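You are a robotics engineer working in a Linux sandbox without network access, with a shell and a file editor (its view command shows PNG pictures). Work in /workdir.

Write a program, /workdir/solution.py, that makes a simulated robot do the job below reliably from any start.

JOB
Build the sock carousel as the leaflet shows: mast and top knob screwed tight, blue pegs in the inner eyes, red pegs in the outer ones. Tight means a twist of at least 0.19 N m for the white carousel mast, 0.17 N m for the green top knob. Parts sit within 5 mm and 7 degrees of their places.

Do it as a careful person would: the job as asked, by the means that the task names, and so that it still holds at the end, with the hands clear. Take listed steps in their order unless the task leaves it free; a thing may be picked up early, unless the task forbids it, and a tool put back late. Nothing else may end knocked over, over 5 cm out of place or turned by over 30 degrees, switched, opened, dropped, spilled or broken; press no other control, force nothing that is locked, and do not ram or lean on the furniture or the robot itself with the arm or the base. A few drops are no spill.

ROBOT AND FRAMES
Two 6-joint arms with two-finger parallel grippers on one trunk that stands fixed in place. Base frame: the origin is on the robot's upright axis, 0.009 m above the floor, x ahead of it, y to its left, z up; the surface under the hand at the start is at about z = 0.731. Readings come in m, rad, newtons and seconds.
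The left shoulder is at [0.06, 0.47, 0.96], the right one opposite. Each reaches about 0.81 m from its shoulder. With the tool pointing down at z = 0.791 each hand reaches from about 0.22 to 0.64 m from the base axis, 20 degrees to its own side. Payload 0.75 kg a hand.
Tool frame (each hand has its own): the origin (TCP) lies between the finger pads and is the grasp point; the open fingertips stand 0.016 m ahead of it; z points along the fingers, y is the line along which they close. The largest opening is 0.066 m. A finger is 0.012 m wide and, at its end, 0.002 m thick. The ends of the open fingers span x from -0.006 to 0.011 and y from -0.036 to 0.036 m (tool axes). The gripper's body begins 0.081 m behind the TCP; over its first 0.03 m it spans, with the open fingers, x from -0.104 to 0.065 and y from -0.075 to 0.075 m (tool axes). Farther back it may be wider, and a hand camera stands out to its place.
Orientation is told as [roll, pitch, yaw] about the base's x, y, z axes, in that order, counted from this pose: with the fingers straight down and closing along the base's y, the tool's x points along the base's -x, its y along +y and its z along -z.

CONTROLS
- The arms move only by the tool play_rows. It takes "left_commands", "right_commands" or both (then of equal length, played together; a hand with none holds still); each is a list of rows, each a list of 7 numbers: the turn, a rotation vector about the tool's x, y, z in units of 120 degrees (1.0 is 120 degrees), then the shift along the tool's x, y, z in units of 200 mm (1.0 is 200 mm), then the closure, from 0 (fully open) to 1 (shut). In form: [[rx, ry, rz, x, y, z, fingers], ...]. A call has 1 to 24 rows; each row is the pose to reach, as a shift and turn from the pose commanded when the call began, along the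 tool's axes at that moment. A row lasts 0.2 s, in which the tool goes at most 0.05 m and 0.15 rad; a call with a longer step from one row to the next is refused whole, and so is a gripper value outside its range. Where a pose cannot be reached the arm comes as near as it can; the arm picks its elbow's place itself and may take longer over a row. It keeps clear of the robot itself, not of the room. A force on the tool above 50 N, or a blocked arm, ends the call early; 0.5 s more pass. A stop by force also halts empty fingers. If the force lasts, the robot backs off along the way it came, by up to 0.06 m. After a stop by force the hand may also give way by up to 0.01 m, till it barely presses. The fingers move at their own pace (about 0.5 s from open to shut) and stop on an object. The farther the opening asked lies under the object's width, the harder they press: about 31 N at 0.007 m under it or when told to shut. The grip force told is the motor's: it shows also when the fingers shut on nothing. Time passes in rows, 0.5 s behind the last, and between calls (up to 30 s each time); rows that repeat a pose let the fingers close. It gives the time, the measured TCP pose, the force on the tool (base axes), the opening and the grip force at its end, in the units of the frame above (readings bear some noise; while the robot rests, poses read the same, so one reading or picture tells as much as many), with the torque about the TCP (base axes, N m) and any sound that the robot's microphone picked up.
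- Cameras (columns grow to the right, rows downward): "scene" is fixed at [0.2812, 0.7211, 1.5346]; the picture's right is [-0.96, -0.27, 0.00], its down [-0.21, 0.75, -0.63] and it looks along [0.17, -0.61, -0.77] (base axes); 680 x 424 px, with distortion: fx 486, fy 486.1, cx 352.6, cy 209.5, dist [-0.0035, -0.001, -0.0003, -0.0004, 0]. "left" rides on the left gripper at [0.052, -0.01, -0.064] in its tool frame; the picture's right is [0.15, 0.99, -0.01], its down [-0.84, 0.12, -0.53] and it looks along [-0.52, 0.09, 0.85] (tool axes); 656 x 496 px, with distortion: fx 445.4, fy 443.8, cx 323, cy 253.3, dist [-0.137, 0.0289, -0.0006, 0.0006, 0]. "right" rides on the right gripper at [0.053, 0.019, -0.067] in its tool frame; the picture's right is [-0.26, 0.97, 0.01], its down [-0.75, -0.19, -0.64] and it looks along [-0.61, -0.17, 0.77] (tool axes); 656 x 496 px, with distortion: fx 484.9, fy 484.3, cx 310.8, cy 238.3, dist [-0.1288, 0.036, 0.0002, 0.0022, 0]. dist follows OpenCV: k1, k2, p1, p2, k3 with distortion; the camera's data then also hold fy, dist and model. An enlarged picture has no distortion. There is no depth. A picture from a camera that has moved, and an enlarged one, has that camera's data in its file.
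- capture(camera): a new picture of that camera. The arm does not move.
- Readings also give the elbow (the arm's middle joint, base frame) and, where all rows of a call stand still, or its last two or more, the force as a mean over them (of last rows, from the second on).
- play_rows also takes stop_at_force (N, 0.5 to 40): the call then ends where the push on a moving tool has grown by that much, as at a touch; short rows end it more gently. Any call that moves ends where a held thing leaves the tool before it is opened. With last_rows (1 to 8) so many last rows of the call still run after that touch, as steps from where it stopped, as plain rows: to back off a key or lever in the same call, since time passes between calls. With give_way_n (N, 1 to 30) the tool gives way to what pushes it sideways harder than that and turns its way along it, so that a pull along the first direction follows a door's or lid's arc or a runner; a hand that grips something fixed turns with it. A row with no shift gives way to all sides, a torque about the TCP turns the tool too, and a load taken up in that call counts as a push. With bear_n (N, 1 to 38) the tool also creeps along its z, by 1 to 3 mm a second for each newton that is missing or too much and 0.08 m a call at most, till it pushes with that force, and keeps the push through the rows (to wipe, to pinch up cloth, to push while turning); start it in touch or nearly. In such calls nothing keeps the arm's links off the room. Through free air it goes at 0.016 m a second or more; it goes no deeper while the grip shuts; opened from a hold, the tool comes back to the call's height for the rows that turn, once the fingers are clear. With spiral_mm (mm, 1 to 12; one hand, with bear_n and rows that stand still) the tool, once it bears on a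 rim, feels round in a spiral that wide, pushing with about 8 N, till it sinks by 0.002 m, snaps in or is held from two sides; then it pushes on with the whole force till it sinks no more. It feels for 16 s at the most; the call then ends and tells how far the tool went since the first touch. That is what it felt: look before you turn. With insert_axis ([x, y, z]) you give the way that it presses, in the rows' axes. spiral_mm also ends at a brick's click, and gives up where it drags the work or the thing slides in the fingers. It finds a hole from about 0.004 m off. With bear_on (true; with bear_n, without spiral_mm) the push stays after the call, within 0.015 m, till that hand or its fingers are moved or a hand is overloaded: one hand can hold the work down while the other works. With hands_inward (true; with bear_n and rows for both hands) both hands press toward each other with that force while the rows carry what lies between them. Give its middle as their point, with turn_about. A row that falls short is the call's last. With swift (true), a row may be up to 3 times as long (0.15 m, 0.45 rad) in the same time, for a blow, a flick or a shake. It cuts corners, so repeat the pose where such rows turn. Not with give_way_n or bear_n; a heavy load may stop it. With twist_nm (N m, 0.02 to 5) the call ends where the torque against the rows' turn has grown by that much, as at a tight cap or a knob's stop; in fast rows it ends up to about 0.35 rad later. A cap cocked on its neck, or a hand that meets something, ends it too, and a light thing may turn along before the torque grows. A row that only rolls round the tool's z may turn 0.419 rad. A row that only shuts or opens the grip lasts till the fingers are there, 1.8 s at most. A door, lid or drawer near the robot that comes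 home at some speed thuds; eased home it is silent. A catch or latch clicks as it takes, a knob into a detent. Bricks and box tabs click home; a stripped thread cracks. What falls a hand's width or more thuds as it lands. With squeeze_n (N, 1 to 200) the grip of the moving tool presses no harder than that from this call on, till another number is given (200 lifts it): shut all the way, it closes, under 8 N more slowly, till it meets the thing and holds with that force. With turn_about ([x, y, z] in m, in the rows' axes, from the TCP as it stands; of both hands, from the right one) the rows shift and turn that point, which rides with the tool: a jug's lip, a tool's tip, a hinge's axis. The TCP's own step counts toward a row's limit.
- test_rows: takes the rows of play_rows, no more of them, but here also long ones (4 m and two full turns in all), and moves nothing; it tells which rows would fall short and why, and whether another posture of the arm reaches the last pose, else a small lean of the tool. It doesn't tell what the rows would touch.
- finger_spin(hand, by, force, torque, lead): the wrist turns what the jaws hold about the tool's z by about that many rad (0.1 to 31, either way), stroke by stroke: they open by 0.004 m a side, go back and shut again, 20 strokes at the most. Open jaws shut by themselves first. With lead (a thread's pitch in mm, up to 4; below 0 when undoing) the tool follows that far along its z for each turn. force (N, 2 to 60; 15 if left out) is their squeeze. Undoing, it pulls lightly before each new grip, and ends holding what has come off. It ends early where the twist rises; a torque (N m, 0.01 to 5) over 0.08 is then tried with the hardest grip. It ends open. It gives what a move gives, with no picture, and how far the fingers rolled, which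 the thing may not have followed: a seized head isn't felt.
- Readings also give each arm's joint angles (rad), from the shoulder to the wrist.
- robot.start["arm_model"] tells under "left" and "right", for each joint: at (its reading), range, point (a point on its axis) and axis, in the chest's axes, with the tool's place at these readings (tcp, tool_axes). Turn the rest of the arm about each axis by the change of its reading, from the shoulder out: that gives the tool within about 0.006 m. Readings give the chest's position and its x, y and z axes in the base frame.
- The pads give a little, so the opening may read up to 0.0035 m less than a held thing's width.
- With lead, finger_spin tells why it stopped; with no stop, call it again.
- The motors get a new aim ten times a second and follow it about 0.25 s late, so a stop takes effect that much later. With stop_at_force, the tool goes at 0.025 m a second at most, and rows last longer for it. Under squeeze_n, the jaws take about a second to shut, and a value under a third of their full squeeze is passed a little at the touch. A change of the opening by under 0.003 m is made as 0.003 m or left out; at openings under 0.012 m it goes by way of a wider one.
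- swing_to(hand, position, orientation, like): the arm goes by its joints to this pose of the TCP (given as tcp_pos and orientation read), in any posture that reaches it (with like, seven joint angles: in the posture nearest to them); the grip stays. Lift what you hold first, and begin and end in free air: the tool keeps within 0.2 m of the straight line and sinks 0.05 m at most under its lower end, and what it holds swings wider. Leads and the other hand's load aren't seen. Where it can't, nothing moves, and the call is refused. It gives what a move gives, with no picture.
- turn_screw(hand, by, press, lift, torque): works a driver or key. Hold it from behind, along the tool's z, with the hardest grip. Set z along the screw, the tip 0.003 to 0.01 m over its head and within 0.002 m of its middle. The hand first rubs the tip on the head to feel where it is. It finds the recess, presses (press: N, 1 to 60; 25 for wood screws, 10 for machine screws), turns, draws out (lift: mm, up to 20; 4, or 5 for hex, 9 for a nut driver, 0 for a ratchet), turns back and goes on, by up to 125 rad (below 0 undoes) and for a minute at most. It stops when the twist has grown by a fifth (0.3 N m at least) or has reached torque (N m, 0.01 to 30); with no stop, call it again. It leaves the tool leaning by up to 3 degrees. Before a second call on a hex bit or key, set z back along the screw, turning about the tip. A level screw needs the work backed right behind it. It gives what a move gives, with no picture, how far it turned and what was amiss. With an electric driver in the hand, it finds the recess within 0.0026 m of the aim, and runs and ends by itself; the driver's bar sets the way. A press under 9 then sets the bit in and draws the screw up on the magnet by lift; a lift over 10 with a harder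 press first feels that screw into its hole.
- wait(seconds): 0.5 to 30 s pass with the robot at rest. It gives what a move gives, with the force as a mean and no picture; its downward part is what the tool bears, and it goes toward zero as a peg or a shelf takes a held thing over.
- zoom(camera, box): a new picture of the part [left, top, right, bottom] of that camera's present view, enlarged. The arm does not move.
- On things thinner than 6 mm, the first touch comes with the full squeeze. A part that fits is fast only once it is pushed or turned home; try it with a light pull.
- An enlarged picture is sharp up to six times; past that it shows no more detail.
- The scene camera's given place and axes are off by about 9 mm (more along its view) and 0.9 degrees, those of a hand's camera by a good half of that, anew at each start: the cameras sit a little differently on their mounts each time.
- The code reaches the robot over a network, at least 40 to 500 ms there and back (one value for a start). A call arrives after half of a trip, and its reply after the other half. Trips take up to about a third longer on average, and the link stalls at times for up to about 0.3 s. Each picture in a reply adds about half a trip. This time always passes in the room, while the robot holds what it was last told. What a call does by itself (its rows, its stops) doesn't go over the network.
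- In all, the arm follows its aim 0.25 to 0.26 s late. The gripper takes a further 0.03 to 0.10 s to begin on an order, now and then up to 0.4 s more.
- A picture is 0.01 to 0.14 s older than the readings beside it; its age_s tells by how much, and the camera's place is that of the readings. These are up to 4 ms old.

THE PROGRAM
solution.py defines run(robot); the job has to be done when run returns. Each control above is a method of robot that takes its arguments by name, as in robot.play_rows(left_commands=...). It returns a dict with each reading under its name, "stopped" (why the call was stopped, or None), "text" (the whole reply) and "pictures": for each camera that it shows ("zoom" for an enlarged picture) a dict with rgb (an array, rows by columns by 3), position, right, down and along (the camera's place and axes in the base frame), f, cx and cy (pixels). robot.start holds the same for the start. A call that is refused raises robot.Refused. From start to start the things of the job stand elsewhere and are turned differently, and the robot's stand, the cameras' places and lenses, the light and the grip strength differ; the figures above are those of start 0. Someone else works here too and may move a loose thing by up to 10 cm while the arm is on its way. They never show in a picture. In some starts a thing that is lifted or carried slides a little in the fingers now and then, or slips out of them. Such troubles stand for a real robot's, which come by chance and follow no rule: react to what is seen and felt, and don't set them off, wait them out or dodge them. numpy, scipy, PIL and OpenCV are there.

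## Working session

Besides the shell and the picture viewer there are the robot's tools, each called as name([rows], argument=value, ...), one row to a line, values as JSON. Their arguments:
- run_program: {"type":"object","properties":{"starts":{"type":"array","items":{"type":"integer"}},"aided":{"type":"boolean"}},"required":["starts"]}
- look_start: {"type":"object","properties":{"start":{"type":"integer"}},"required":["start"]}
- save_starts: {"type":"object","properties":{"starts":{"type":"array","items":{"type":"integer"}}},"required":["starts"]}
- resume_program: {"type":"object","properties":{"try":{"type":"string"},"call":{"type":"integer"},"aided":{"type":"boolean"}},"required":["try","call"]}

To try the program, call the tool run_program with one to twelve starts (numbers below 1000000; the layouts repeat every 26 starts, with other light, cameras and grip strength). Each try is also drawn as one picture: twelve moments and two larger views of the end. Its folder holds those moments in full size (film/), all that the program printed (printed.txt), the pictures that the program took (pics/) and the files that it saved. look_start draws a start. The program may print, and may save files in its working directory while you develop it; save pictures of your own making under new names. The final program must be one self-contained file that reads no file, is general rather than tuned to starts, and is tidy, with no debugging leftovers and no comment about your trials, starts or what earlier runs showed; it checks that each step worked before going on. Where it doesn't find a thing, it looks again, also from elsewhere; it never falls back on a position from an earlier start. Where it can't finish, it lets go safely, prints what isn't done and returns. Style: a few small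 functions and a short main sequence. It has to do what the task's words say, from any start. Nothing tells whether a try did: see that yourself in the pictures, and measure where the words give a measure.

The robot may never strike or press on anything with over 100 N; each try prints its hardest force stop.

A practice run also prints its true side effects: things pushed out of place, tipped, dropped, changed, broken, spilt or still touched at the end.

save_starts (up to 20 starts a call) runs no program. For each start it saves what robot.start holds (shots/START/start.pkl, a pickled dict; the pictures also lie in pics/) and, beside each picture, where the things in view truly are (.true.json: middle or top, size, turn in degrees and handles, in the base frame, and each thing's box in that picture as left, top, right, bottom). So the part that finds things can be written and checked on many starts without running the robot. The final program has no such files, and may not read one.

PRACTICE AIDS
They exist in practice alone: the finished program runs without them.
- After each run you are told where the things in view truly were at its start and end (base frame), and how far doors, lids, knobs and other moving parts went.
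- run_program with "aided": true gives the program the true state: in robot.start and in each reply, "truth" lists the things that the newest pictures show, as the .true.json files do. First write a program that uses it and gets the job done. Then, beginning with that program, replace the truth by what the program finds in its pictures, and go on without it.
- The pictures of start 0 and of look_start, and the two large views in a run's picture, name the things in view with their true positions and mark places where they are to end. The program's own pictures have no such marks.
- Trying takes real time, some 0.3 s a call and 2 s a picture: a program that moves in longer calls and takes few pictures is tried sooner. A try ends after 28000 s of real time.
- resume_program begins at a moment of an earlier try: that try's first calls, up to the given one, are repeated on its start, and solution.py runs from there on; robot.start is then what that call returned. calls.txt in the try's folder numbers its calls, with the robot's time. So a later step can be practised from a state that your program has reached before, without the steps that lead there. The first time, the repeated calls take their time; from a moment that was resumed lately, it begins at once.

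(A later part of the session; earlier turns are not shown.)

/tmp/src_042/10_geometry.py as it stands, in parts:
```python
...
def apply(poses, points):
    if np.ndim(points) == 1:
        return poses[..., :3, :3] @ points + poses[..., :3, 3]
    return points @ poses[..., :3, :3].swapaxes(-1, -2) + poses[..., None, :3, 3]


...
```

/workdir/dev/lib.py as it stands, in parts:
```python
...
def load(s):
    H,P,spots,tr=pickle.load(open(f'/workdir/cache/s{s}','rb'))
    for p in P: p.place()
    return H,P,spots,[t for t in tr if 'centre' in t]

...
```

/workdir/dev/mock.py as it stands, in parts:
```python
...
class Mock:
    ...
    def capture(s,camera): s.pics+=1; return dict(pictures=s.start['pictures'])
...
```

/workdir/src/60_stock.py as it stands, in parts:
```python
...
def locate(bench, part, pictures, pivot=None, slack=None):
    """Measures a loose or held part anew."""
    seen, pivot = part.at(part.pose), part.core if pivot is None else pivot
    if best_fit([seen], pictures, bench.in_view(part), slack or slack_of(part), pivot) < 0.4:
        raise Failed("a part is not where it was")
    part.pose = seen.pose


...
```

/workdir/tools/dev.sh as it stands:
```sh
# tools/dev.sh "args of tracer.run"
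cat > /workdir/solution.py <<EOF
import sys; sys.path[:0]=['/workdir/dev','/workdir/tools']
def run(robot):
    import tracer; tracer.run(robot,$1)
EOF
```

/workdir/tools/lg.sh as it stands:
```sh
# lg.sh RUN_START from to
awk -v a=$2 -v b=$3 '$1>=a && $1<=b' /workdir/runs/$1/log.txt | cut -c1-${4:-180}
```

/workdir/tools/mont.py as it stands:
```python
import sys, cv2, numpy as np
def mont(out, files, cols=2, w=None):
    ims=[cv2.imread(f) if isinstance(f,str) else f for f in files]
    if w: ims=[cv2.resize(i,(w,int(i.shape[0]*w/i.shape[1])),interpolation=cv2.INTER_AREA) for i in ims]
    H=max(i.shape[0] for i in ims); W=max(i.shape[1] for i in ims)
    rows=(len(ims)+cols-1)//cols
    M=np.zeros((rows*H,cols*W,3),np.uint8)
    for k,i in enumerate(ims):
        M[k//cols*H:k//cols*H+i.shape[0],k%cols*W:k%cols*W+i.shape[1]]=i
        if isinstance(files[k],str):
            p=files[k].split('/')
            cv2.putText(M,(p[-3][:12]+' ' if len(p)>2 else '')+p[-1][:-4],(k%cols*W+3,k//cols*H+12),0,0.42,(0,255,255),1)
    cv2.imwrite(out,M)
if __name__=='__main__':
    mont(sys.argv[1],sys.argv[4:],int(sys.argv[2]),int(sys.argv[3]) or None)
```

```bash
cd /workdir && python - <<'E'
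import sys; sys.path.insert(0,'/workdir/tools'); from ed import *
fn('check_load','''
def check_load(bench, hand):
    """Measures how the part lies in the fingers, where it mostly swings about their line; returns the picture."""
    picture, part, swing = hand.capture(), hand.load, np.pad(abs(hand.hold[1, :3]), (0, 4))
    slack = np.array([0.025, 0.025, 0.5 if part.shape is PEG else 0.025, 1.5 * MM, 1.5 * MM, 1.5 * MM, 0])
    try:
        locate(bench, part, [picture], apply(hand.tool, PAD), tuple(slack + 0.05 * swing))
    except Failed:
        locate(bench, part, [picture], apply(hand.tool, PAD), tuple(slack + 0.25 * swing))
    hand.hold = inv(hand.tool) @ part.pose
    return picture
''')
E
OMP_NUM_THREADS=1 python dev/mock.py 12 3 6 & OMP_NUM_THREADS=1 python dev/mock.py 8 9 10; wait
```

```text
8 (662 679) (512 598) m:R18/0.5 12 (727 605) [look 5] (607 500) m:R90/1.8 c:L25/2.9 h:R10/0.6 c:L0/0.7 h:L10/0.2 a:L0/1.5 a:L31/2.6 a:L-0/1.5 a:L10/1.6 a:L-12/3.2 SPIN-45 a:L0/1.5 k:R18/0.9 b:R10/0.1 b:R18/0.8 SPIN45 a:L31/2.8 b:R37/0.8 b:R45/1.2 a:L-25/3.5 r:R10/0.1 r:R37/0.9 k:L25/0.7 b:R10/0.2 b:R18/0.5 b:R10/0.5 SPIN90 r:R10/0.1 b:R25/0.5 SPIN90 r:R10/0.2 r:R10/0.2 r:R31/0.7 | sim 1459 calls 691 pics 203 cpu 36
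9 (635 509) [look 5] (575 490) m:R75/2.7 r:R37/0.8 c:L10/2.0 h:L18/0.5 a:L18/2.4 SPIN135 r:R10/0.2 a:R25/3.0 | sim 1686 calls 749 pics 250 cpu 46
3 (633 607) [look 5] (504 620) m:R75/2.6 SPIN90 a:L18/2.6 c:L10/0.3 h:L10/0.8 SPIN-45 a:L-12/2.8 a:L-0/0.8 a:L0/0.8 k:R10/0.1 a:L10/0.9 b:R10/0.2 SPIN-45 a:L-0/0.9 k:R25/1.5 b:R10/0.2 b:R18/0.3 b:R10/0.2 b:R18/0.5 b:R25/0.9 r:R10/0.2 b:R37/1.0 r:R10/0.3 r:R31/0.7 SPIN135 b:R18/0.4 SPIN90 r:R10/0.3 r:R25/0.6 r:R45/1.2 | sim 1547 calls 714 pics 217 cpu 39
10 (522 648) (490 575) m:R31/0.6 c:L0/1.1 h:R25/1.9 SPIN45 r:R10/0.1 a:L-0/0.7 a:L0/0.8 SPIN180 r:R10/0.2 a:L10/0.9 a:L-0/1.0 k:L10/0.2 b:R10/0.1 | sim 1667 calls 752 pics 241 cpu 40
6 (602 648) [look 5] (515 615) m:R90/2.1 b:R18/0.5 b:R31/0.7 c:L18/0.5 h:L10/0.2 a:L-0/1.3 a:L-0/1.3 SPIN180 b:R10/0.2 a:L10/1.4 [look 5] r:R10/0.2 SPIN-45 a:L-0/1.3 r:R18/0.5 k:R25/0.7 r:R37/1.4 b:R18/0.4 b:R25/0.9 r:R60/1.8 b:R37/1.1 | sim 1464 calls 683 pics 211 cpu 32
SPIN135 b:R18/0.4 r:R25/0.6 r:R10/0.8 SPIN-135 r:R10/0.2 r:R45/1.2 | sim 1642 calls 740 pics 229 cpu 39
```

```bash
cd /workdir && sh tools/dev.sh "" && cat solution.py
```

```text
import sys; sys.path[:0]=['/workdir/dev','/workdir/tools']
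def run(robot):
    import tracer; tracer.run(robot,)
```

run_program(starts=[30,32,27,81,59,60,62,63], aided=true)

```text
start 30: the program ran to its end; ended at 2297 s after 1316 calls; force stops 0; side effects: none; picture: runs/043_start30/film.png
truly, at the start (base frame, m): weighted carousel foot middle [0.444, 0.089, 0.761], turned 27.0 degrees; black thrust collar middle [0.559, 0.273, 0.748], turned -22.0 degrees; green square hub middle [0.556, 0.348, 0.757], turned 45.0 degrees; white carousel arm middle [0.344, 0.378, 0.76], turned -101.0 degrees; blue swivel peg middle [0.314, -0.106, 0.781], turned -90.0 degrees; red swivel peg middle [0.399, -0.106, 0.781], turned 121.0 degrees; white carousel arm middle [0.383, 0.364, 0.758], turned 75.0 degrees; blue swivel peg middle [0.398, -0.242, 0.781], turned -167.0 degrees; red swivel peg middle [0.314, -0.197, 0.781], turned 144.0 degrees; white carousel arm middle [0.443, 0.359, 0.758], turned 85.0 degrees; blue swivel peg middle [0.399, -0.152, 0.781], turned -27.0 degrees; red swivel peg middle [0.399, -0.197, 0.781], turned 100.0 degrees; white carousel arm middle [0.483, 0.34, 0.76], turned 72.0 degrees; blue swivel peg middle [0.314, -0.242, 0.781], turned -90.0 degrees; red swivel peg middle [0.314, -0.151, 0.781], turned -67.0 degrees; white carousel mast middle [0.543, -0.357, 0.755], turned -20.0 degrees
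truly, at the end (base frame, m): weighted carousel foot middle [0.33, 0.054, 0.761], turned 32.0 degrees; green square hub middle [0.331, 0.054, 0.921], turned 153.0 degrees; white carousel arm middle [0.396, 0.021, 0.926], turned -27.0 degrees; blue swivel peg middle [0.299, -0.009, 0.919], turned 1.0 degrees; red swivel peg middle [0.438, -0.001, 0.918], turned -116.0 degrees; white carousel arm middle [0.266, 0.088, 0.926], turned 153.0 degrees; blue swivel peg middle [0.394, 0.022, 0.919], turned -111.0 degrees; red swivel peg middle [0.276, -0.052, 0.918], turned 166.0 degrees; white carousel arm middle [0.365, 0.119, 0.926], turned 63.0 degrees; blue swivel peg middle [0.364, 0.117, 0.919], turned 150.0 degrees; red swivel peg middle [0.386, 0.161, 0.918], turned -86.0 degrees; white carousel arm middle [0.297, -0.011, 0.926], turned -117.0 degrees; blue swivel peg middle [0.268, 0.087, 0.919], turned -162.0 degrees; red swivel peg middle [0.224, 0.11, 0.918], turned -32.0 degrees; white carousel mast middle [0.33, 0.054, 0.863], turned 169.0 degrees; green top knob middle [0.33, 0.054, 0.956], turned -134.0 degrees

start 32: the program ran to its end; ended at 2027 s after 1231 calls; force stops 0; side effects: none; picture: runs/043_start32/film.png
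truly, at the start (base frame, m): weighted carousel foot middle [0.476, 0.031, 0.76], turned 57.0 degrees; black thrust collar middle [0.617, 0.25, 0.746], turned 179.0 degrees; green square hub middle [0.622, 0.334, 0.755], turned -173.0 degrees; white carousel arm middle [0.416, 0.352, 0.758], turned -106.0 degrees; blue swivel peg middle [0.349, -0.106, 0.779], turned -82.0 degrees; red swivel peg middle [0.337, -0.15, 0.779], turned 113.0 degrees; white carousel arm middle [0.461, 0.339, 0.758], turned -106.0 degrees; blue swivel peg middle [0.287, -0.251, 0.776], turned -165.0 degrees; red swivel peg middle [0.42, -0.172, 0.779], turned 146.0 degrees; white carousel arm middle [0.513, 0.331, 0.756], turned 71.0 degrees; blue swivel peg middle [0.432, -0.128, 0.779], turned -44.0 degrees; red swivel peg middle [0.408, -0.217, 0.779], turned 130.0 degrees; white carousel arm middle [0.55, 0.313, 0.756], turned 74.0 degrees; blue swivel peg middle [0.421, -0.25, 0.776], turned 145.0 degrees; red swivel peg middle [0.325, -0.194, 0.779], turned 5.0 degrees; white carousel mast middle [0.399, -0.331, 0.753], turned -20.0 degrees
truly, at the end (base frame, m): weighted carousel foot middle [0.366, 0.067, 0.76], turned 50.0 degrees; green square hub middle [0.366, 0.067, 0.921], turned -24.0 degrees; white carousel arm middle [0.434, 0.037, 0.926], turned -24.0 degrees; blue swivel peg middle [0.432, 0.037, 0.92], turned 113.0 degrees; red swivel peg middle [0.254, 0.117, 0.918], turned -114.0 degrees; white carousel arm middle [0.396, 0.135, 0.926], turned 66.0 degrees; blue swivel peg middle [0.301, 0.096, 0.919], turned -125.0 degrees; red swivel peg middle [0.477, 0.017, 0.917], turned -102.0 degrees; white carousel arm middle [0.298, 0.097, 0.926], turned 156.0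 degrees; blue swivel peg middle [0.395, 0.132, 0.919], turned 158.0 degrees; red swivel peg middle [0.416, 0.179, 0.918], turned -156.0 degrees; white carousel arm middle [0.335, 0.0, 0.926], turned -114.0 degrees; blue swivel peg middle [0.336, 0.001, 0.92], turned -162.0 degrees; red swivel peg middle [0.316, -0.044, 0.917], turned 72.0 degrees; white carousel mast middle [0.366, 0.067, 0.863], turned -126.0 degrees; green top knob middle [0.366, 0.067, 0.957], turned -111.0 degrees

start 27: the program ran to its end; ended at 2273 s after 1409 calls; force stops 1, the hardest at 60 N; side effects: none; picture: runs/043_start27/film.png
truly, at the start (base frame, m): weighted carousel foot middle [0.369, -0.123, 0.762], turned 76.0 degrees; black thrust collar middle [0.557, 0.052, 0.746], turned 157.0 degrees; green square hub middle [0.585, 0.169, 0.756], turned -139.0 degrees; white carousel arm middle [0.346, 0.183, 0.76], turned -103.0 degrees; blue swivel peg middle [0.287, -0.273, 0.784], turned 68.0 degrees; red swivel peg middle [0.251, -0.424, 0.784], turned 60.0 degrees; white carousel arm middle [0.403, 0.186, 0.756], turned 76.0 degrees; blue swivel peg middle [0.357, -0.397, 0.784], turned -118.0 degrees; red swivel peg middle [0.32, -0.455, 0.78], turned -53.0 degrees; white carousel arm middle [0.452, 0.159, 0.76], turned -103.0 degrees; blue swivel peg middle [0.37, -0.347, 0.784], turned 88.0 degrees; red swivel peg middle [0.275, -0.324, 0.784], turned -166.0 degrees; white carousel arm middle [0.508, 0.157, 0.757], turned 76.0 degrees; blue swivel peg middle [0.359, -0.282, 0.78], turned -143.0 degrees; red swivel peg middle [0.263, -0.374, 0.784], turned 81.0 degrees; white carousel mast middle [0.465, -0.458, 0.846], turned -69.0 degrees
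truly, at the end (base frame, m): weighted carousel foot middle [0.332, -0.066, 0.762], turned 77.0 degrees; green square hub middle [0.332, -0.065, 0.944], turned 67.0 degrees; white carousel arm middle [0.299, -0.143, 0.95], turned -113.0 degrees; blue swivel peg middle [0.363, 0.012, 0.944], turned -11.0 degrees; red swivel peg middle [0.278, -0.193, 0.941], turned 98.0 degrees; white carousel arm middle [0.409, -0.098, 0.95], turned -23.0 degrees; blue swivel peg middle [0.257, -0.034, 0.942], turned 97.0 degrees; red swivel peg middle [0.203, -0.012, 0.941], turned -175.0 degrees; white carousel arm middle [0.254, -0.033, 0.95], turned 157.0 degrees; blue swivel peg middle [0.3, -0.14, 0.943], turned 152.0 degrees; red swivel peg middle [0.46, -0.12, 0.941], turned -65.0 degrees; white carousel arm middle [0.364, 0.012, 0.95], turned 67.0 degrees; blue swivel peg middle [0.407, -0.097, 0.943], turned -49.0 degrees; red swivel peg middle [0.385, 0.064, 0.941], turned -100.0 degrees; white carousel mast middle [0.332, -0.066, 0.878], turned 9.0 degrees; green top knob middle [0.332, -0.066, 0.985], turned 162.0 degrees

start 81: the program ran to its end; ended at 2174 s after 1281 calls; force stops 0; side effects: none; picture: runs/043_start81/film.png
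truly, at the start (base frame, m): weighted carousel foot middle [0.467, -0.017, 0.755], turned -155.0 degrees; black thrust collar middle [0.548, 0.278, 0.74], turned 6.0 degrees; green square hub middle [0.507, 0.38, 0.75], turned 39.0 degrees; white carousel arm middle [0.311, 0.289, 0.753], turned 87.0 degrees; blue swivel peg middle [0.504, -0.172, 0.776], turned 97.0 degrees; red swivel peg middle [0.437, -0.29, 0.776], turned 67.0 degrees; white carousel arm middle [0.361, 0.241, 0.746], turned -83.0 degrees; blue swivel peg middle [0.425, -0.242, 0.776], turned -77.0 degrees; red swivel peg middle [0.516, -0.221, 0.776], turned 151.0 degrees; white carousel arm middle [0.401, 0.314, 0.753], turned -81.0 degrees; blue swivel peg middle [0.414, -0.194, 0.776], turned 153.0 degrees; red swivel peg middle [0.527, -0.269, 0.776], turned 102.0 degrees; white carousel arm middle [0.45, 0.329, 0.75], turned 112.0 degrees; blue swivel peg middle [0.448, -0.338, 0.776], turned -59.0 degrees; white carousel mast middle [0.496, -0.394, 0.748], turned -70.0 degrees; green top knob middle [0.612, -0.156, 0.747], turned -34.0 degrees
truly, at the end (base frame, m): weighted carousel foot middle [0.361, 0.064, 0.755], turned -159.0 degrees; green square hub middle [0.361, 0.064, 0.929], turned -15.0 degrees; white carousel arm middle [0.439, 0.043, 0.935], turned -15.0 degrees; blue swivel peg middle [0.341, -0.01, 0.927], turned 115.0 degrees; red swivel peg middle [0.489, 0.029, 0.925], turned -164.0 degrees; white carousel arm middle [0.34, -0.013, 0.935], turned -105.0 degrees; blue swivel peg middle [0.436, 0.044, 0.927], turned 63.0 degrees; red swivel peg middle [0.326, -0.063, 0.925], turned 178.0 degrees; white carousel arm middle [0.284, 0.086, 0.935], turned 165.0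 degrees; blue swivel peg middle [0.287, 0.085, 0.927], turned -136.0 degrees; red swivel peg middle [0.233, 0.1, 0.926], turned -124.0 degrees; white carousel arm middle [0.383, 0.141, 0.935], turned 75.0 degrees; blue swivel peg middle [0.382, 0.139, 0.927], turned 152.0 degrees; red swivel peg middle [0.396, 0.192, 0.926], turned 136.0 degrees; white carousel mast middle [0.361, 0.064, 0.866], turned 142.0 degrees; green top knob middle [0.361, 0.064, 0.968], turned -110.0 degrees
Setback: a part is not where it was

start 59: the program ran to its end; ended at 2286 s after 1217 calls; force stops 0; side effects: none; picture: runs/043_start59/film.png
truly, at the start (base frame, m): weighted carousel foot middle [0.43, -0.05, 0.759], turned 7.0 degrees; black thrust collar middle [0.527, 0.129, 0.744], turned -96.0 degrees; green square hub middle [0.534, 0.204, 0.754], turned 81.0 degrees; white carousel arm middle [0.298, 0.183, 0.757], turned 88.0 degrees; blue swivel peg middle [0.287, -0.245, 0.782], turned -10.0 degrees; red swivel peg middle [0.284, -0.349, 0.782], turned -178.0 degrees; white carousel arm middle [0.348, 0.206, 0.754], turned 83.0 degrees; blue swivel peg middle [0.381, -0.352, 0.782], turned -83.0 degrees; red swivel peg middle [0.384, -0.248, 0.782], turned 133.0 degrees; white carousel arm middle [0.398, 0.171, 0.757], turned 88.0 degrees; blue swivel peg middle [0.359, -0.316, 0.777], turned 49.0 degrees; red swivel peg middle [0.285, -0.297, 0.782], turned 125.0 degrees; white carousel arm middle [0.462, 0.173, 0.757], turned -99.0 degrees; blue swivel peg middle [0.257, -0.394, 0.777], turned -6.0 degrees; red swivel peg middle [0.351, -0.402, 0.777], turned 46.0 degrees; white carousel mast middle [0.474, -0.461, 0.752], turned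 -82.0 degrees
truly, at the end (base frame, m): weighted carousel foot middle [0.317, -0.052, 0.759], turned 11.0 degrees; green square hub middle [0.317, -0.052, 0.942], turned -19.0 degrees; white carousel arm middle [0.238, -0.024, 0.948], turned 161.0 degrees; blue swivel peg middle [0.24, -0.025, 0.941], turned -5.0 degrees; red swivel peg middle [0.271, -0.183, 0.939], turned -161.0 degrees; white carousel arm middle [0.396, -0.079, 0.948], turned -19.0 degrees; blue swivel peg middle [0.344, 0.026, 0.941], turned 88.0 degrees; red swivel peg middle [0.363, 0.08, 0.939], turned 89.0 degrees; white carousel arm middle [0.345, 0.028, 0.948], turned 71.0 degrees; blue swivel peg middle [0.29, -0.129, 0.941], turned -30.0 degrees; red swivel peg middle [0.186, -0.006, 0.939], turned 108.0 degrees; white carousel arm middle [0.289, -0.131, 0.949], turned -109.0 degrees; blue swivel peg middle [0.394, -0.079, 0.94], turned -12.0 degrees; red swivel peg middle [0.448, -0.097, 0.938], turned 23.0 degrees; white carousel mast middle [0.317, -0.052, 0.876], turned 175.0 degrees; green top knob middle [0.317, -0.052, 0.983], turned -18.0 degrees

start 60: the program did not end by itself; ended at 18327 s after 10900 calls; force stops 7, the hardest at 68 N; side effects: sc peg red2 on the floor; sc peg red4 is still touched; picture: runs/043_start60/film.png
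truly, at the start (base frame, m): weighted carousel foot middle [0.538, 0.006, 0.765], turned -103.0 degrees; black thrust collar middle [0.516, 0.231, 0.752], turned 4.0 degrees; green square hub middle [0.5, 0.33, 0.76], turned -79.0 degrees; white carousel arm middle [0.321, 0.235, 0.763], turned -79.0 degrees; blue swivel peg middle [0.45, -0.255, 0.78], turned -13.0 degrees; red swivel peg middle [0.47, -0.201, 0.784], turned -85.0 degrees; white carousel arm middle [0.375, 0.246, 0.761], turned 103.0 degrees; blue swivel peg middle [0.412, -0.243, 0.781], turned -32.0 degrees; red swivel peg middle [0.362, -0.215, 0.78], turned -174.0 degrees; white carousel arm middle [0.412, 0.27, 0.76], turned 105.0 degrees; blue swivel peg middle [0.395, -0.297, 0.784], turned -85.0 degrees; red swivel peg middle [0.478, -0.29, 0.784], turned 129.0 degrees; white carousel arm middle [0.45, 0.272, 0.76], turned 103.0 degrees; blue swivel peg middle [0.399, -0.341, 0.784], turned -85.0 degrees; red swivel peg middle [0.482, -0.334, 0.784], turned -85.0 degrees; white carousel mast middle [0.582, -0.309, 0.837], turned -26.0 degrees
truly, at the end (base frame, m): weighted carousel foot middle [0.371, 0.057, 0.765], turned -118.0 degrees; green square hub middle [0.371, 0.057, 0.922], turned 11.0 degrees; white carousel arm middle [0.385, -0.013, 0.927], turned -79.0 degrees; blue swivel peg middle [0.437, 0.071, 0.91], turned 108.0 degrees; white carousel arm middle [0.301, 0.044, 0.933], turned -169.0 degrees; blue swivel peg middle [0.384, -0.011, 0.921], turned 139.0 degrees; blue swivel peg middle [0.303, 0.044, 0.926], turned -70.0 degrees; white carousel arm middle [0.441, 0.072, 0.915], turned 12.0 degrees; red swivel peg middle [0.487, 0.082, 0.899], turned 68.0 degrees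; white carousel mast middle [0.371, 0.057, 0.865], turned 152.0 degrees; carousel arm tray middle [0.43, 0.255, 0.757], turned -79.0 degrees; sock carousel leaflet middle [0.797, 0.039, 0.876], turned -84.0 degrees; swivel peg tray middle [0.484, -0.268, 0.775], turned -85.0 degrees
Setback: a part is not where it was
Setback: no hand can get at the part
Setback: no hand can get at the part
Setback: no hand can get at the part
Setback: no hand can get at the part
Setback: no hand can get at the part
Setback: no hand can get at the part
Setback: no hand can get at the part
Setback: no hand can get at the part
Setback: no hand can get at the part
Setback: no hand can get at the part
Setback: no hand can get at the part
Setback: no hand can get at the part
Setback: no hand can get at the part
Setback: no hand can get at the part
Setback: no hand can get at the part
Setback: no hand can get at the part
Setback: no hand can get at the part
Setback: no hand can get at the part
Setback: no hand can get at the part
Setback: no hand can get at the part
Setback: no hand can get at the part
Setback: no hand can get at the part
Setback: the peg would not go home
Setback: the part did not stay in its seat
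Setback: no hand can get at the part
Setback: no hand can get at the part
Setback: no hand can get at the part
Setback: the peg would not go home
Setback: no hand can get at the part
Setback: no hand can get at the part
Setback: no hand can get at the part
Setback: no hand can get at the part
Setback: no hand can get at the part
Setback: no hand can get at the part

start 62: the program ran to its end; ended at 2167 s after 1283 calls; force stops 0; side effects: none; picture: runs/043_start62/film.png
truly, at the start (base frame, m): weighted carousel foot middle [0.403, 0.082, 0.762], turned -111.0 degrees; black thrust collar middle [0.514, 0.279, 0.747], turned 139.0 degrees; green square hub middle [0.476, -0.111, 0.757], turned -154.0 degrees; white carousel arm middle [0.264, 0.344, 0.76], turned -91.0 degrees; blue swivel peg middle [0.392, -0.159, 0.784], turned -15.0 degrees; red swivel peg middle [0.387, -0.108, 0.784], turned 155.0 degrees; white carousel arm middle [0.317, 0.331, 0.76], turned 73.0 degrees; blue swivel peg middle [0.298, -0.168, 0.784], turned -84.0 degrees; red swivel peg middle [0.293, -0.118, 0.784], turned -40.0 degrees; white carousel arm middle [0.377, 0.353, 0.757], turned 98.0 degrees; blue swivel peg middle [0.397, -0.209, 0.784], turned -91.0 degrees; red swivel peg middle [0.303, -0.218, 0.784], turned -94.0 degrees; white carousel arm middle [0.439, 0.346, 0.756], turned 107.0 degrees; blue swivel peg middle [0.309, -0.269, 0.784], turned -84.0 degrees; red swivel peg middle [0.393, -0.309, 0.756], turned 22.0 degrees; white carousel mast middle [0.429, -0.306, 0.839], turned -157.0 degrees
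truly, at the end (base frame, m): weighted carousel foot middle [0.294, 0.046, 0.762], turned -105.0 degrees; green square hub middle [0.293, 0.046, 0.94], turned 11.0 degrees; white carousel arm middle [0.373, 0.062, 0.945], turned 11.0 degrees; blue swivel peg middle [0.278, 0.125, 0.938], turned -132.0 degrees; red swivel peg middle [0.32, -0.085, 0.936], turned -98.0 degrees; white carousel arm middle [0.278, 0.126, 0.945], turned 101.0 degrees; blue swivel peg middle [0.215, 0.031, 0.939], turned 102.0 degrees; red swivel peg middle [0.268, 0.178, 0.936], turned 177.0 degrees; white carousel arm middle [0.309, -0.034, 0.945], turned -79.0 degrees; blue swivel peg middle [0.309, -0.031, 0.938], turned 40.0 degrees; red swivel peg middle [0.161, 0.02, 0.937], turned -152.0 degrees; white carousel arm middle [0.213, 0.03, 0.945], turned -169.0 degrees; blue swivel peg middle [0.371, 0.062, 0.938], turned 54.0 degrees; red swivel peg middle [0.427, 0.072, 0.937], turned -143.0 degrees; white carousel mast middle [0.294, 0.046, 0.875], turned 25.0 degrees; green top knob middle [0.294, 0.046, 0.979], turned -37.0 degrees

start 63: the program ran to its end; ended at 2331 s after 1363 calls; force stops 0; side effects: none; picture: runs/043_start63/film.png
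truly, at the start (base frame, m): weighted carousel foot middle [0.465, 0.032, 0.774], turned 176.0 degrees; black thrust collar middle [0.522, 0.295, 0.759], turned 131.0 degrees; green square hub middle [0.508, 0.389, 0.769], turned 74.0 degrees; white carousel arm middle [0.277, 0.33, 0.772], turned -89.0 degrees; blue swivel peg middle [0.32, -0.125, 0.797], turned -87.0 degrees; red swivel peg middle [0.324, -0.229, 0.797], turned -29.0 degrees; white carousel arm middle [0.331, 0.331, 0.772], turned -89.0 degrees; blue swivel peg middle [0.327, -0.281, 0.797], turned 31.0 degrees; red swivel peg middle [0.419, -0.173, 0.797], turned 101.0 degrees; white carousel arm middle [0.385, 0.331, 0.77], turned 91.0 degrees; blue swivel peg middle [0.417, -0.121, 0.797], turned -134.0 degrees; red swivel peg middle [0.421, -0.224, 0.797], turned 161.0 degrees; white carousel arm middle [0.431, 0.318, 0.772], turned 82.0 degrees; blue swivel peg middle [0.424, -0.276, 0.797], turned -157.0 degrees; red swivel peg middle [0.322, -0.177, 0.797], turned 164.0 degrees; white carousel mast middle [0.516, -0.289, 0.858], turned 50.0 degrees
truly, at the end (base frame, m): weighted carousel foot middle [0.325, 0.046, 0.774], turned 174.0 degrees; green square hub middle [0.325, 0.046, 0.957], turned 69.0 degrees; white carousel arm middle [0.355, 0.125, 0.963], turned 69.0 degrees; blue swivel peg middle [0.354, 0.123, 0.955], turned 98.0 degrees; red swivel peg middle [0.374, 0.175, 0.953], turned 158.0 degrees; white carousel arm middle [0.294, -0.032, 0.963], turned -111.0 degrees; blue swivel peg middle [0.401, 0.017, 0.955], turned -93.0 degrees; red swivel peg middle [0.453, -0.003, 0.953], turned -95.0 degrees; white carousel arm middle [0.403, 0.016, 0.963], turned -21.0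 degrees; blue swivel peg middle [0.249, 0.075, 0.955], turned -147.0 degrees; red swivel peg middle [0.195, 0.096, 0.953], turned 35.0 degrees; white carousel arm middle [0.246, 0.076, 0.963], turned 159.0 degrees; blue swivel peg middle [0.295, -0.029, 0.955], turned -136.0 degrees; red swivel peg middle [0.275, -0.082, 0.953], turned 176.0 degrees; white carousel mast middle [0.325, 0.046, 0.89], turned -131.0 degrees; green top knob middle [0.325, 0.046, 0.997], turned -148.0 degrees
Setback: a part is not where it was
Setback: a part is not where it was
```

```bash
cd /workdir; for s in 30 32 27 81 59 62 63; do echo == $s; grep -E "FAILED|NOTE.*(force|thud|left the)|TILTS|hand_over|put_down" runs/043_start$s/log.txt | cut -c1-160; done; echo == 60; grep -E "FAILED|NOTE.*(force|thud|left the)|TILTS|hand_over|put_down|CKPT" runs/043_start60/log.txt | cut -c1-130 | sed -n 17,75p
```

```text
== 30
1316 2296.7 TILTS bcollar 0 ghub 0 warm 2 bpeg 1 rpeg 3 warm 2 bpeg 2 rpeg 4 warm 2 bpeg 2 rpeg 3 warm 2 bpeg 2 rpeg 2 wmast 0
== 32
1231 2026.8 TILTS bcollar 0 ghub 0 warm 2 bpeg 1 rpeg 1 warm 2 bpeg 2 rpeg 2 warm 2 bpeg 2 rpeg 2 warm 2 bpeg 1 rpeg 2 wmast 0
== 27
1400 2256.6   NOTE play_rows stopped in row 2 (right hand): the force on the tool passed its limit at 60 N (the readings are from after the stop); the commanded
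1409 2273.3 TILTS bcollar 0 ghub 0 warm 2 bpeg 4 rpeg 0 warm 2 bpeg 1 rpeg 0 warm 2 bpeg 2 rpeg 1 warm 2 bpeg 0 rpeg 2 wmast 0
== 81
 919 1531.7   FAILED in approach a part is not where it was
1281 2173.7 TILTS bcollar 0 ghub 0 warm 2 bpeg 2 rpeg 2 warm 2 bpeg 2 rpeg 2 warm 2 bpeg 1 rpeg 1 warm 2 bpeg 2 wmast 0 gknob 0
== 59
1217 2285.8 TILTS bcollar 0 ghub 0 warm 2 bpeg 1 rpeg 1 warm 2 bpeg 1 rpeg 2 warm 2 bpeg 1 rpeg 1 warm 2 bpeg 1 rpeg 2 wmast 0
== 62
1283 2167.2 TILTS bcollar 0 ghub 0 warm 2 bpeg 0 rpeg 2 warm 2 bpeg 2 rpeg 2 warm 2 bpeg 1 rpeg 2 warm 2 bpeg 1 rpeg 2 wmast 0
== 63
 275  459.3   FAILED in approach a part is not where it was
 571  998.9    FAILED in line_up a part is not where it was
1363 2330.7 TILTS bcollar 0 ghub 0 warm 2 bpeg 1 rpeg 2 warm 2 bpeg 1 rpeg 3 warm 2 bpeg 1 rpeg 1 warm 2 bpeg 2 rpeg 2 wmast 0
== 60
 611 1083.2 advance CKPT blue pegs real 1812
 649 1152.8 advance CKPT blue pegs real 1931
 675 1185.6 advance CKPT blue pegs real 1990
 725 1272.3 advance CKPT blue pegs real 2106
 750 1307.5 advance CKPT blue pegs real 2167
 792 1378.8 advance CKPT blue pegs real 2277
 840 1449.5 advance CKPT blue pegs real 2432
 851 1474.3  NOTE play_rows heard: thud, thud, thud
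 882 1524.6 advance CKPT blue pegs real 2543
 909 1566.0 advance CKPT red pegs real 2630
 944 1626.3 advance CKPT red pegs real 2725
 979 1678.6 advance CKPT red pegs real 2841
1032 1778.4 advance CKPT red pegs real 3005
1066 1825.3 advance CKPT red pegs real 3123
1087 1868.6   FAILED in approach a part is not where it was
1201 2097.6 advance CKPT red pegs real 3472
1228 2156.2 advance CKPT red pegs real 3609
1290 2243.4 advance CKPT red pegs real 3828
1333 2328.0 advance CKPT red pegs real 3988
1364 2372.0 advance CKPT red pegs real 4108
1364 2372.0   FAILED in approach no hand can get at the part
1476 2601.2 advance CKPT red pegs real 4352
1506 2656.7 advance CKPT red pegs real 4471
1533 2698.1 advance CKPT red pegs real 4531
1583 2758.7 advance CKPT red pegs real 4635
1583 2758.7   FAILED in approach no hand can get at the part
1692 2979.4 advance CKPT red pegs real 4802
1723 3031.6 advance CKPT red pegs real 4901
1755 3077.7 advance CKPT red pegs real 4978
1783 3114.1 advance CKPT red pegs real 5040
1783 3114.1   FAILED in approach no hand can get at the part
1891 3334.7 advance CKPT red pegs real 5228
1920 3381.8 advance CKPT red pegs real 5316
1948 3420.9 advance CKPT red pegs real 5389
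1983 3471.1 advance CKPT red pegs real 5474
1983 3471.1   FAILED in approach no hand can get at the part
2090 3682.9 advance CKPT red pegs real 5657
2121 3737.1 advance CKPT red pegs real 5742
2151 3781.7 advance CKPT red pegs real 5822
2185 3827.2 advance CKPT red pegs real 5898
2185 3827.2   FAILED in approach no hand can get at the part
2294 4051.7 advance CKPT red pegs real 6089
2323 4097.0 advance CKPT red pegs real 6172
2379 4168.5 advance CKPT red pegs real 6304
2417 4223.3 advance CKPT red pegs real 6394
2417 4223.3   FAILED in approach no hand can get at the part
2529 4448.3 advance CKPT red pegs real 6580
2558 4496.7 advance CKPT red pegs real 6687
2588 4542.1 advance CKPT red pegs real 6771
2659 4650.0 advance CKPT red pegs real 6933
2659 4650.0   FAILED in approach no hand can get at the part
2771 4883.2 advance CKPT red pegs real 7122
2798 4932.0 advance CKPT red pegs real 7208
2853 5005.9 advance CKPT red pegs real 7342
3041 5291.8 advance CKPT red pegs real 7767
3041 5291.8   FAILED in approach no hand can get at the part
3153 5533.5 advance CKPT red pegs real 7971
3188 5589.2 advance CKPT red pegs real 8060
3218 5632.6 advance CKPT red pegs real 8153
```

```bash
cd /workdir; sh tools/lg.sh 043_start60 840 860 190; grep -E "get_bearings ->" runs/043_start60/log.txt | cut -c1-900; sh tools/lg.sh 043_start60 1060 1090 170;  grep -E "take_stock ->" runs/043_start60/log.txt | head -2; ls runs/043_start60/fits | awk '$1>"0835" && $1<"0862"'; du -sh runs/043_start60; df -h /workdir | tail -1
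```

```text
 840 1449.5    fit FOOTx12 0.71 (-0.3 0.3 -0.1) <-0.0 0.0 1.1> err(-0.2 3.5 2.7)
 840 1449.5    fit ARM 0.88 (0.2 0.0 0.1) <0.0 0.0 0.0> err(-1.1 3.5 0.4)
 840 1449.5    fit PEG 0.91 (0.2 0.1 2.7) <-1.1 3.8 -0.9> err(-1.8 3.3 1.2)
 840 1449.5    fit PEG 0.91 (0.1 0.2 -2.2) <-1.1 3.9 -7.0> err(-2.0 3.4 1.3)
 840 1449.5    fit PEG 0.90 (0.3 0.1 -7.3) <-1.1 3.7 -7.8> err(-1.8 3.3 1.2)
 840 1449.5    fit PEG 0.30 (0.3 0.3 -3.7) <-1.6 1.8 -9.1> err(-1.2 3.3 9.8)
 840 1449.5    fit PEG 0.19 (0.1 0.1 0.5) <-0.3 0.2 -3.0> err(-0.9 3.5 19.0)
 840 1449.5   is_in_seat -> True rel(-0.2 -0.0 1.5) tilt 3.9
 840 1449.5 advance CKPT blue pegs real 2432
 840 1449.5  approach PEG right cost 1.1 at (401.1 -297.2 823.9) tilt 45 q[ 0.12  0.55  1.83  0.75  1.24 -2.41]
 846 1467.2   fit PEG 0.97 (-0.0 0.1 -0.2) <0.2 0.7 1.5> err(3.1 5.0 0.3)
 848 1469.1   fit PEG 0.97 (-0.0 0.0 -0.2) <-0.1 0.1 6.9> err(3.0 5.0 0.1)
 849 1470.8  approach -> F[ 2.6 -0.6  4.5] T[0.02 0.25 0.21] gap 32.2
 850 1471.9  shut_on -> w 21.8 F[ 2.9 -0.5  4.7] T[-0.06  0.12  0.11] gap 22.4
 851 1474.3  NOTE play_rows heard: thud, thud, thud
 852 1474.3  fit PEG 0.98 (0.4 -0.7 -0.7) <0.6 -0.2 -22.2> err(2.8 4.7 0.1)
 852 1474.3  put_on 
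 855 1482.8   line_up right cost 0.1 at (352.2 117.5 973.9) tilt 43 q[ 1.13  0.63  1.1  -0.12  0.67  0.16] nudge(0.0 0.0 0.0)
 856 1482.8    fit PEG 0.98 (-0.1 -0.1 0.0) <-0.1 0.1 0.0> err(-1.9 4.6 -0.5)
 856 1482.8    watch_load 
  79  131.4 get_bearings -> foot (537.7 11.7 745.2) scale 0.925 MAST(585.2 -302.6 808.1)/0/0.72 COLLAR(512.7 236.7 750.7)/0/0.79 HUB(495.2 334.7 759.8)/0/0.76 ARM(374.7 237.6 771.0)/5/0.95 ARM(411.9 262.1 769.5)/5/0.94 ARM(449.0 264.9 769.8)/5/0.92 ARM(313.3 251.5 771.8)/0/0.88 KNOB(547.0 -217.0 756.3)/1/0.92 PEG(452.4 -249.7 797.4)/0/0.89 PEG(398.3 -292.2 801.3)/0/0.80 PEG(402.8 -336.4 801.4)/0/0.76 PEG(416.2 -237.9 798.4)/4/0.68 PEG(363.9 -210.7 797.0)/0/0.86 PEG(485.6 -328.2 801.6)/0/0.83 PEG(472.2 -195.6 801.1)/0/0.82 PEG(481.1 -284.1 801.6)/0/0.78
1062 1821.3   push 3/0:3.3 3/6:0.1 3/8:-1.8 3/9:-4.1 3/9:-5.4 6/5:-10.9 6/12:-13.5 6/14:-14.9 9/11:-15.9 12/13:-18.0 12/18:-18.1 15/17:-19.7 15/20:-20.2 18/20:-22.2 18/24
1066 1825.3    fit FOOTx15 0.80 (-0.7 0.0 1.1) <0.0 -0.0 1.7> err(-1.5 7.8 3.7)
1066 1825.3    fit ARM 0.93 (-0.1 -1.8 -0.2) <0.4 0.2 2.3> err(-1.7 5.1 1.1)
1066 1825.3    fit PEG 0.91 (-0.1 -0.2 1.9) <-0.4 -3.5 -6.3> err(-1.9 5.6 0.7)
1066 1825.3    fit PEG 0.92 (-0.1 -0.2 -3.0) <-0.5 -3.4 -8.6> err(-2.0 5.5 0.7)
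1066 1825.3    fit PEG 0.92 (-0.2 -0.1 -7.9) <-0.4 -3.2 -7.5> err(-2.2 5.7 0.8)
1066 1825.3    fit PEG 0.14 (-0.3 -0.1 -1.1) <0.8 -1.6 -13.7> err(-2.6 6.1 12.7)
1066 1825.3    fit PEG 0.18 (-0.4 -0.4 -1.9) <1.7 -1.1 -12.1> err(-2.9 6.0 16.8)
1066 1825.3   is_in_seat -> True rel(0.1 -0.3 0.9) tilt 3.3
1066 1825.3 advance CKPT red pegs real 3123
1066 1825.3  spin_carousel 
1066 1825.3   approach ARM left cost 0.3 at (354.4 12.5 950.8) tilt 13 q[-0.95  0.55  1.15 -0.14  1.25  0.63]
1070 1838.3    fit FOOTx15 0.83 (0.8 -4.8 -0.5) <0.0 -0.0 2.1> err(-0.7 3.1 3.3)
1070 1838.3    fit ARM 0.86 (-0.0 0.6 -0.2) <0.3 0.0 0.3> err(0.4 3.8 0.6)
1072 1840.7    fit FOOTx15 0.72 (0.3 -0.1 -0.0) <0.0 -0.0 -0.2> err(-0.4 3.0 3.2)
1072 1840.7    fit ARM 0.87 (-0.2 0.3 -0.6) <0.4 0.0 0.5> err(0.4 3.5 0.2)
1075 1845.9   approach -> F[-1.1  1.3  2.3] T[ 0.29  0.11 -0.04] gap 23.2
1082 1857.5   fit FOOTx15 0.90 (0.0 1.1 0.0) <-0.0 -0.0 -4.5> err(-0.3 4.2 3.2)
1082 1857.5   fit ARM 0.92 (-0.3 0.1 -0.5) <-0.0 0.2 -0.2> err(-1.6 5.4 0.3)
1082 1857.5  approach PEG right cost 0.1 at (364.8 -209.8 821.1) tilt 10 q[ 0.73  0.32  2.02 -0.07  0.63  0.26]
1087 1868.6   fit PEG 0.03 (0.3 2.7 0.0) <-0.5 -0.0 0.5> err(-105.9 -6.2 -3.8)
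1087 1868.6   FAILED in approach a part is not where it was
1087 1868.6 free_hands 
1087 1868.6 take_stock 
1201 2097.6 take_stock -> foot (354.6 52.1 747.1) scale 0.925 PEG(471.4 -196.8 801.3)/1/0.95
1476 2601.2 take_stock -> foot (353.1 52.0 746.7) scale 0.925 
0840_0.jpg
0846_0.jpg
0848_0.jpg
0852_0.jpg
0856_0.jpg
2.0G	runs/043_start60
/dev/vda        252G   14G   68G  17% /
```

```bash
cd /workdir && python tools/mont.py view/a.png 3 600 runs/043_start60/fits/0846_0.jpg runs/043_start60/fits/0848_0.jpg runs/043_start60/fits/0852_0.jpg; python - <<'E'
import pickle,glob,json
E
ls runs/043_start60/pics | head -5; ls runs/043_start60 | head -20
```

```text
000_left.json
000_left.png
000_right.json
000_right.png
000_scene.json
calls.txt
ck
fail1087.pkl
film
film.png
fits
log.txt
pics
printed.txt
solution.py
survey10067.pkl
survey10274.pkl
survey10556.pkl
survey10774.pkl
survey1164.pkl
survey1441.pkl
survey1658.pkl
survey1856.pkl
survey2060.pkl
survey2261.pkl
```

View /workdir/view/a.png

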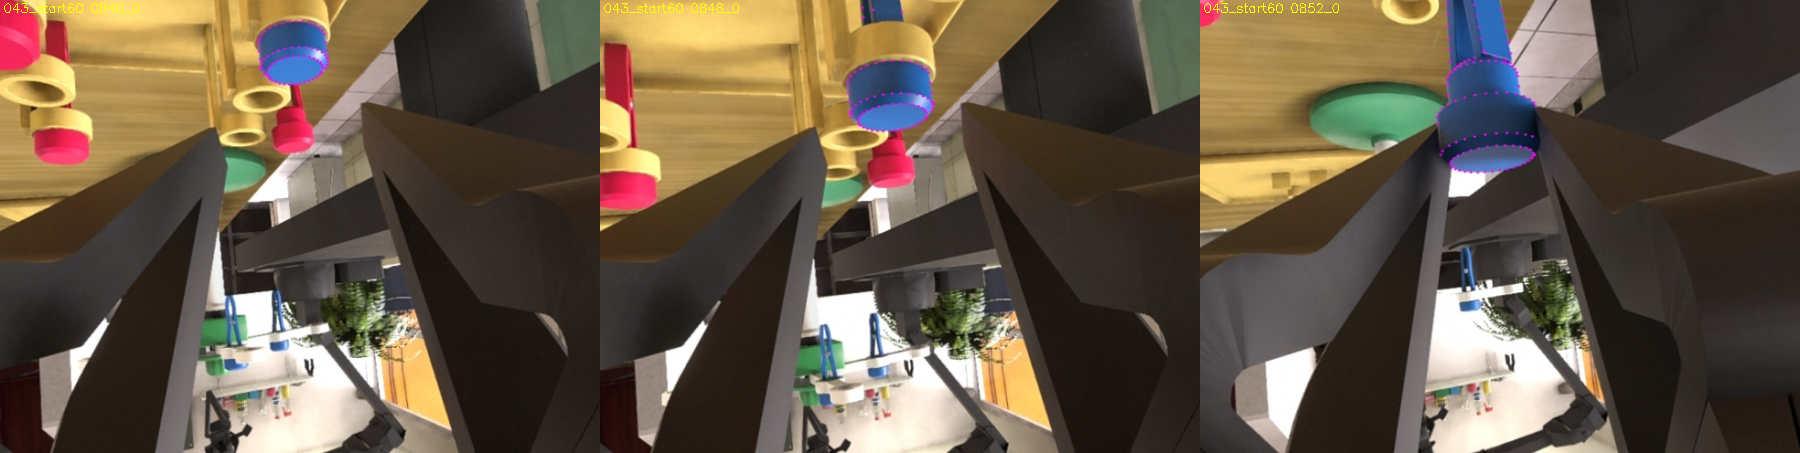

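```bash
cd /workdir && sh tools/lg.sh 043_start60 600 1240 150 | grep -A1 -E "^ *[0-9]+ +[0-9.]+  approach PEG" | grep -v "^--" | cut -c1-110; python - <<'E'
import pickle,glob,numpy as np
n,a,poses,T=pickle.load(open('/workdir/runs/043_start60/fail1087.pkl','rb')) if 0 else (0,0,0,0)
for d in sorted(glob.glob('/workdir/runs/04[23]_*')):
    try: TR=pickle.load(open(d+'/truths.pkl','rb'))
    except Exception: continue
    o=[];last=None
    for k in sorted(TR):
        for t in TR[k]:
            if t['name']=='swivel peg tray':
                c=np.r_[np.array(t['centre'])*1000,t['yaw']]
                if last is not None and abs(c-last).max()>0.5: o.append((k,(c-last).round().astype(int).tolist()))
                last=c
    print(d[-11:],last,o)
E
grep -h "swivel peg tray" -A8 shots/8/pics/*scene.true.json | tr -d ' \n' | cut -c1-200
```

```text
 611 1083.2  approach PEG right cost 0.2 at (453.4 -248.8 821.5) tilt 10 q[ 0.51  0.44  1.8  -0.01  0.72  0.  
 616 1094.7   fit PEG 0.93 (0.3 0.3 -0.7) <0.2 0.2 -5.2> err(2.5 5.6 -0.1)
 675 1185.6  approach PEG right cost 0.8 at (406.3 -338.5 824.8) tilt 37 q[ 0.16  0.61  1.64  0.39  1.43 -2.62
 679 1195.6   fit PEG 0.99 (-0.1 0.2 -0.4) <-0.2 1.1 -1.8> err(3.4 4.8 0.2)
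 750 1307.5  approach PEG right cost 0.8 at (417.4 -238.0 822.5) tilt 14 q[ 0.64  0.37  1.94 -0.23  0.65  0.83
 755 1319.5   fit PEG 0.89 (0.2 0.2 -0.8) <-1.6 1.8 -8.9> err(2.5 5.3 -0.1)
 840 1449.5  approach PEG right cost 1.1 at (401.1 -297.2 823.9) tilt 45 q[ 0.12  0.55  1.83  0.75  1.24 -2.41
 846 1467.2   fit PEG 0.97 (-0.0 0.1 -0.2) <0.2 0.7 1.5> err(3.1 5.0 0.3)
 909 1566.0  approach PEG right cost 0.1 at (486.6 -327.8 825.7) tilt 10 q[ 0.33  0.43  1.81 -0.02  0.72  0.06
 914 1576.9   fit PEG 0.95 (-0.5 -0.4 -1.0) <-0.2 0.0 -9.5> err(3.0 6.4 -0.2)
 979 1678.6  approach PEG right cost 1.0 at (485.0 -288.1 824.2) tilt 45 q[ 0.16  0.86  1.21  0.61  1.59 -2.35
 983 1690.9   fit PEG 0.96 (0.2 -0.4 -0.3) <0.3 0.6 -17.2> err(3.1 5.7 0.4)
1082 1857.5  approach PEG right cost 0.1 at (364.8 -209.8 821.1) tilt 10 q[ 0.73  0.32  2.02 -0.07  0.63  0.26
1087 1868.6   fit PEG 0.03 (0.3 2.7 0.0) <-0.5 -0.0 0.5> err(-105.9 -6.2 -3.8)
042_start27 [ 374. -374.  774. -104.] []
042_start28 None []
042_start29 None []
042_start30 None []
042_start32 None []
042_start35 None []
042_start55 None []
042_start64 None []
043_start27 [ 374. -375.  774. -104.] [(1266, [0, -1, 0, 0])]
043_start30 None []
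043_start32 None []
043_start59 None []
043_start62 None []
043_start63 None []
043_start81 None []
```

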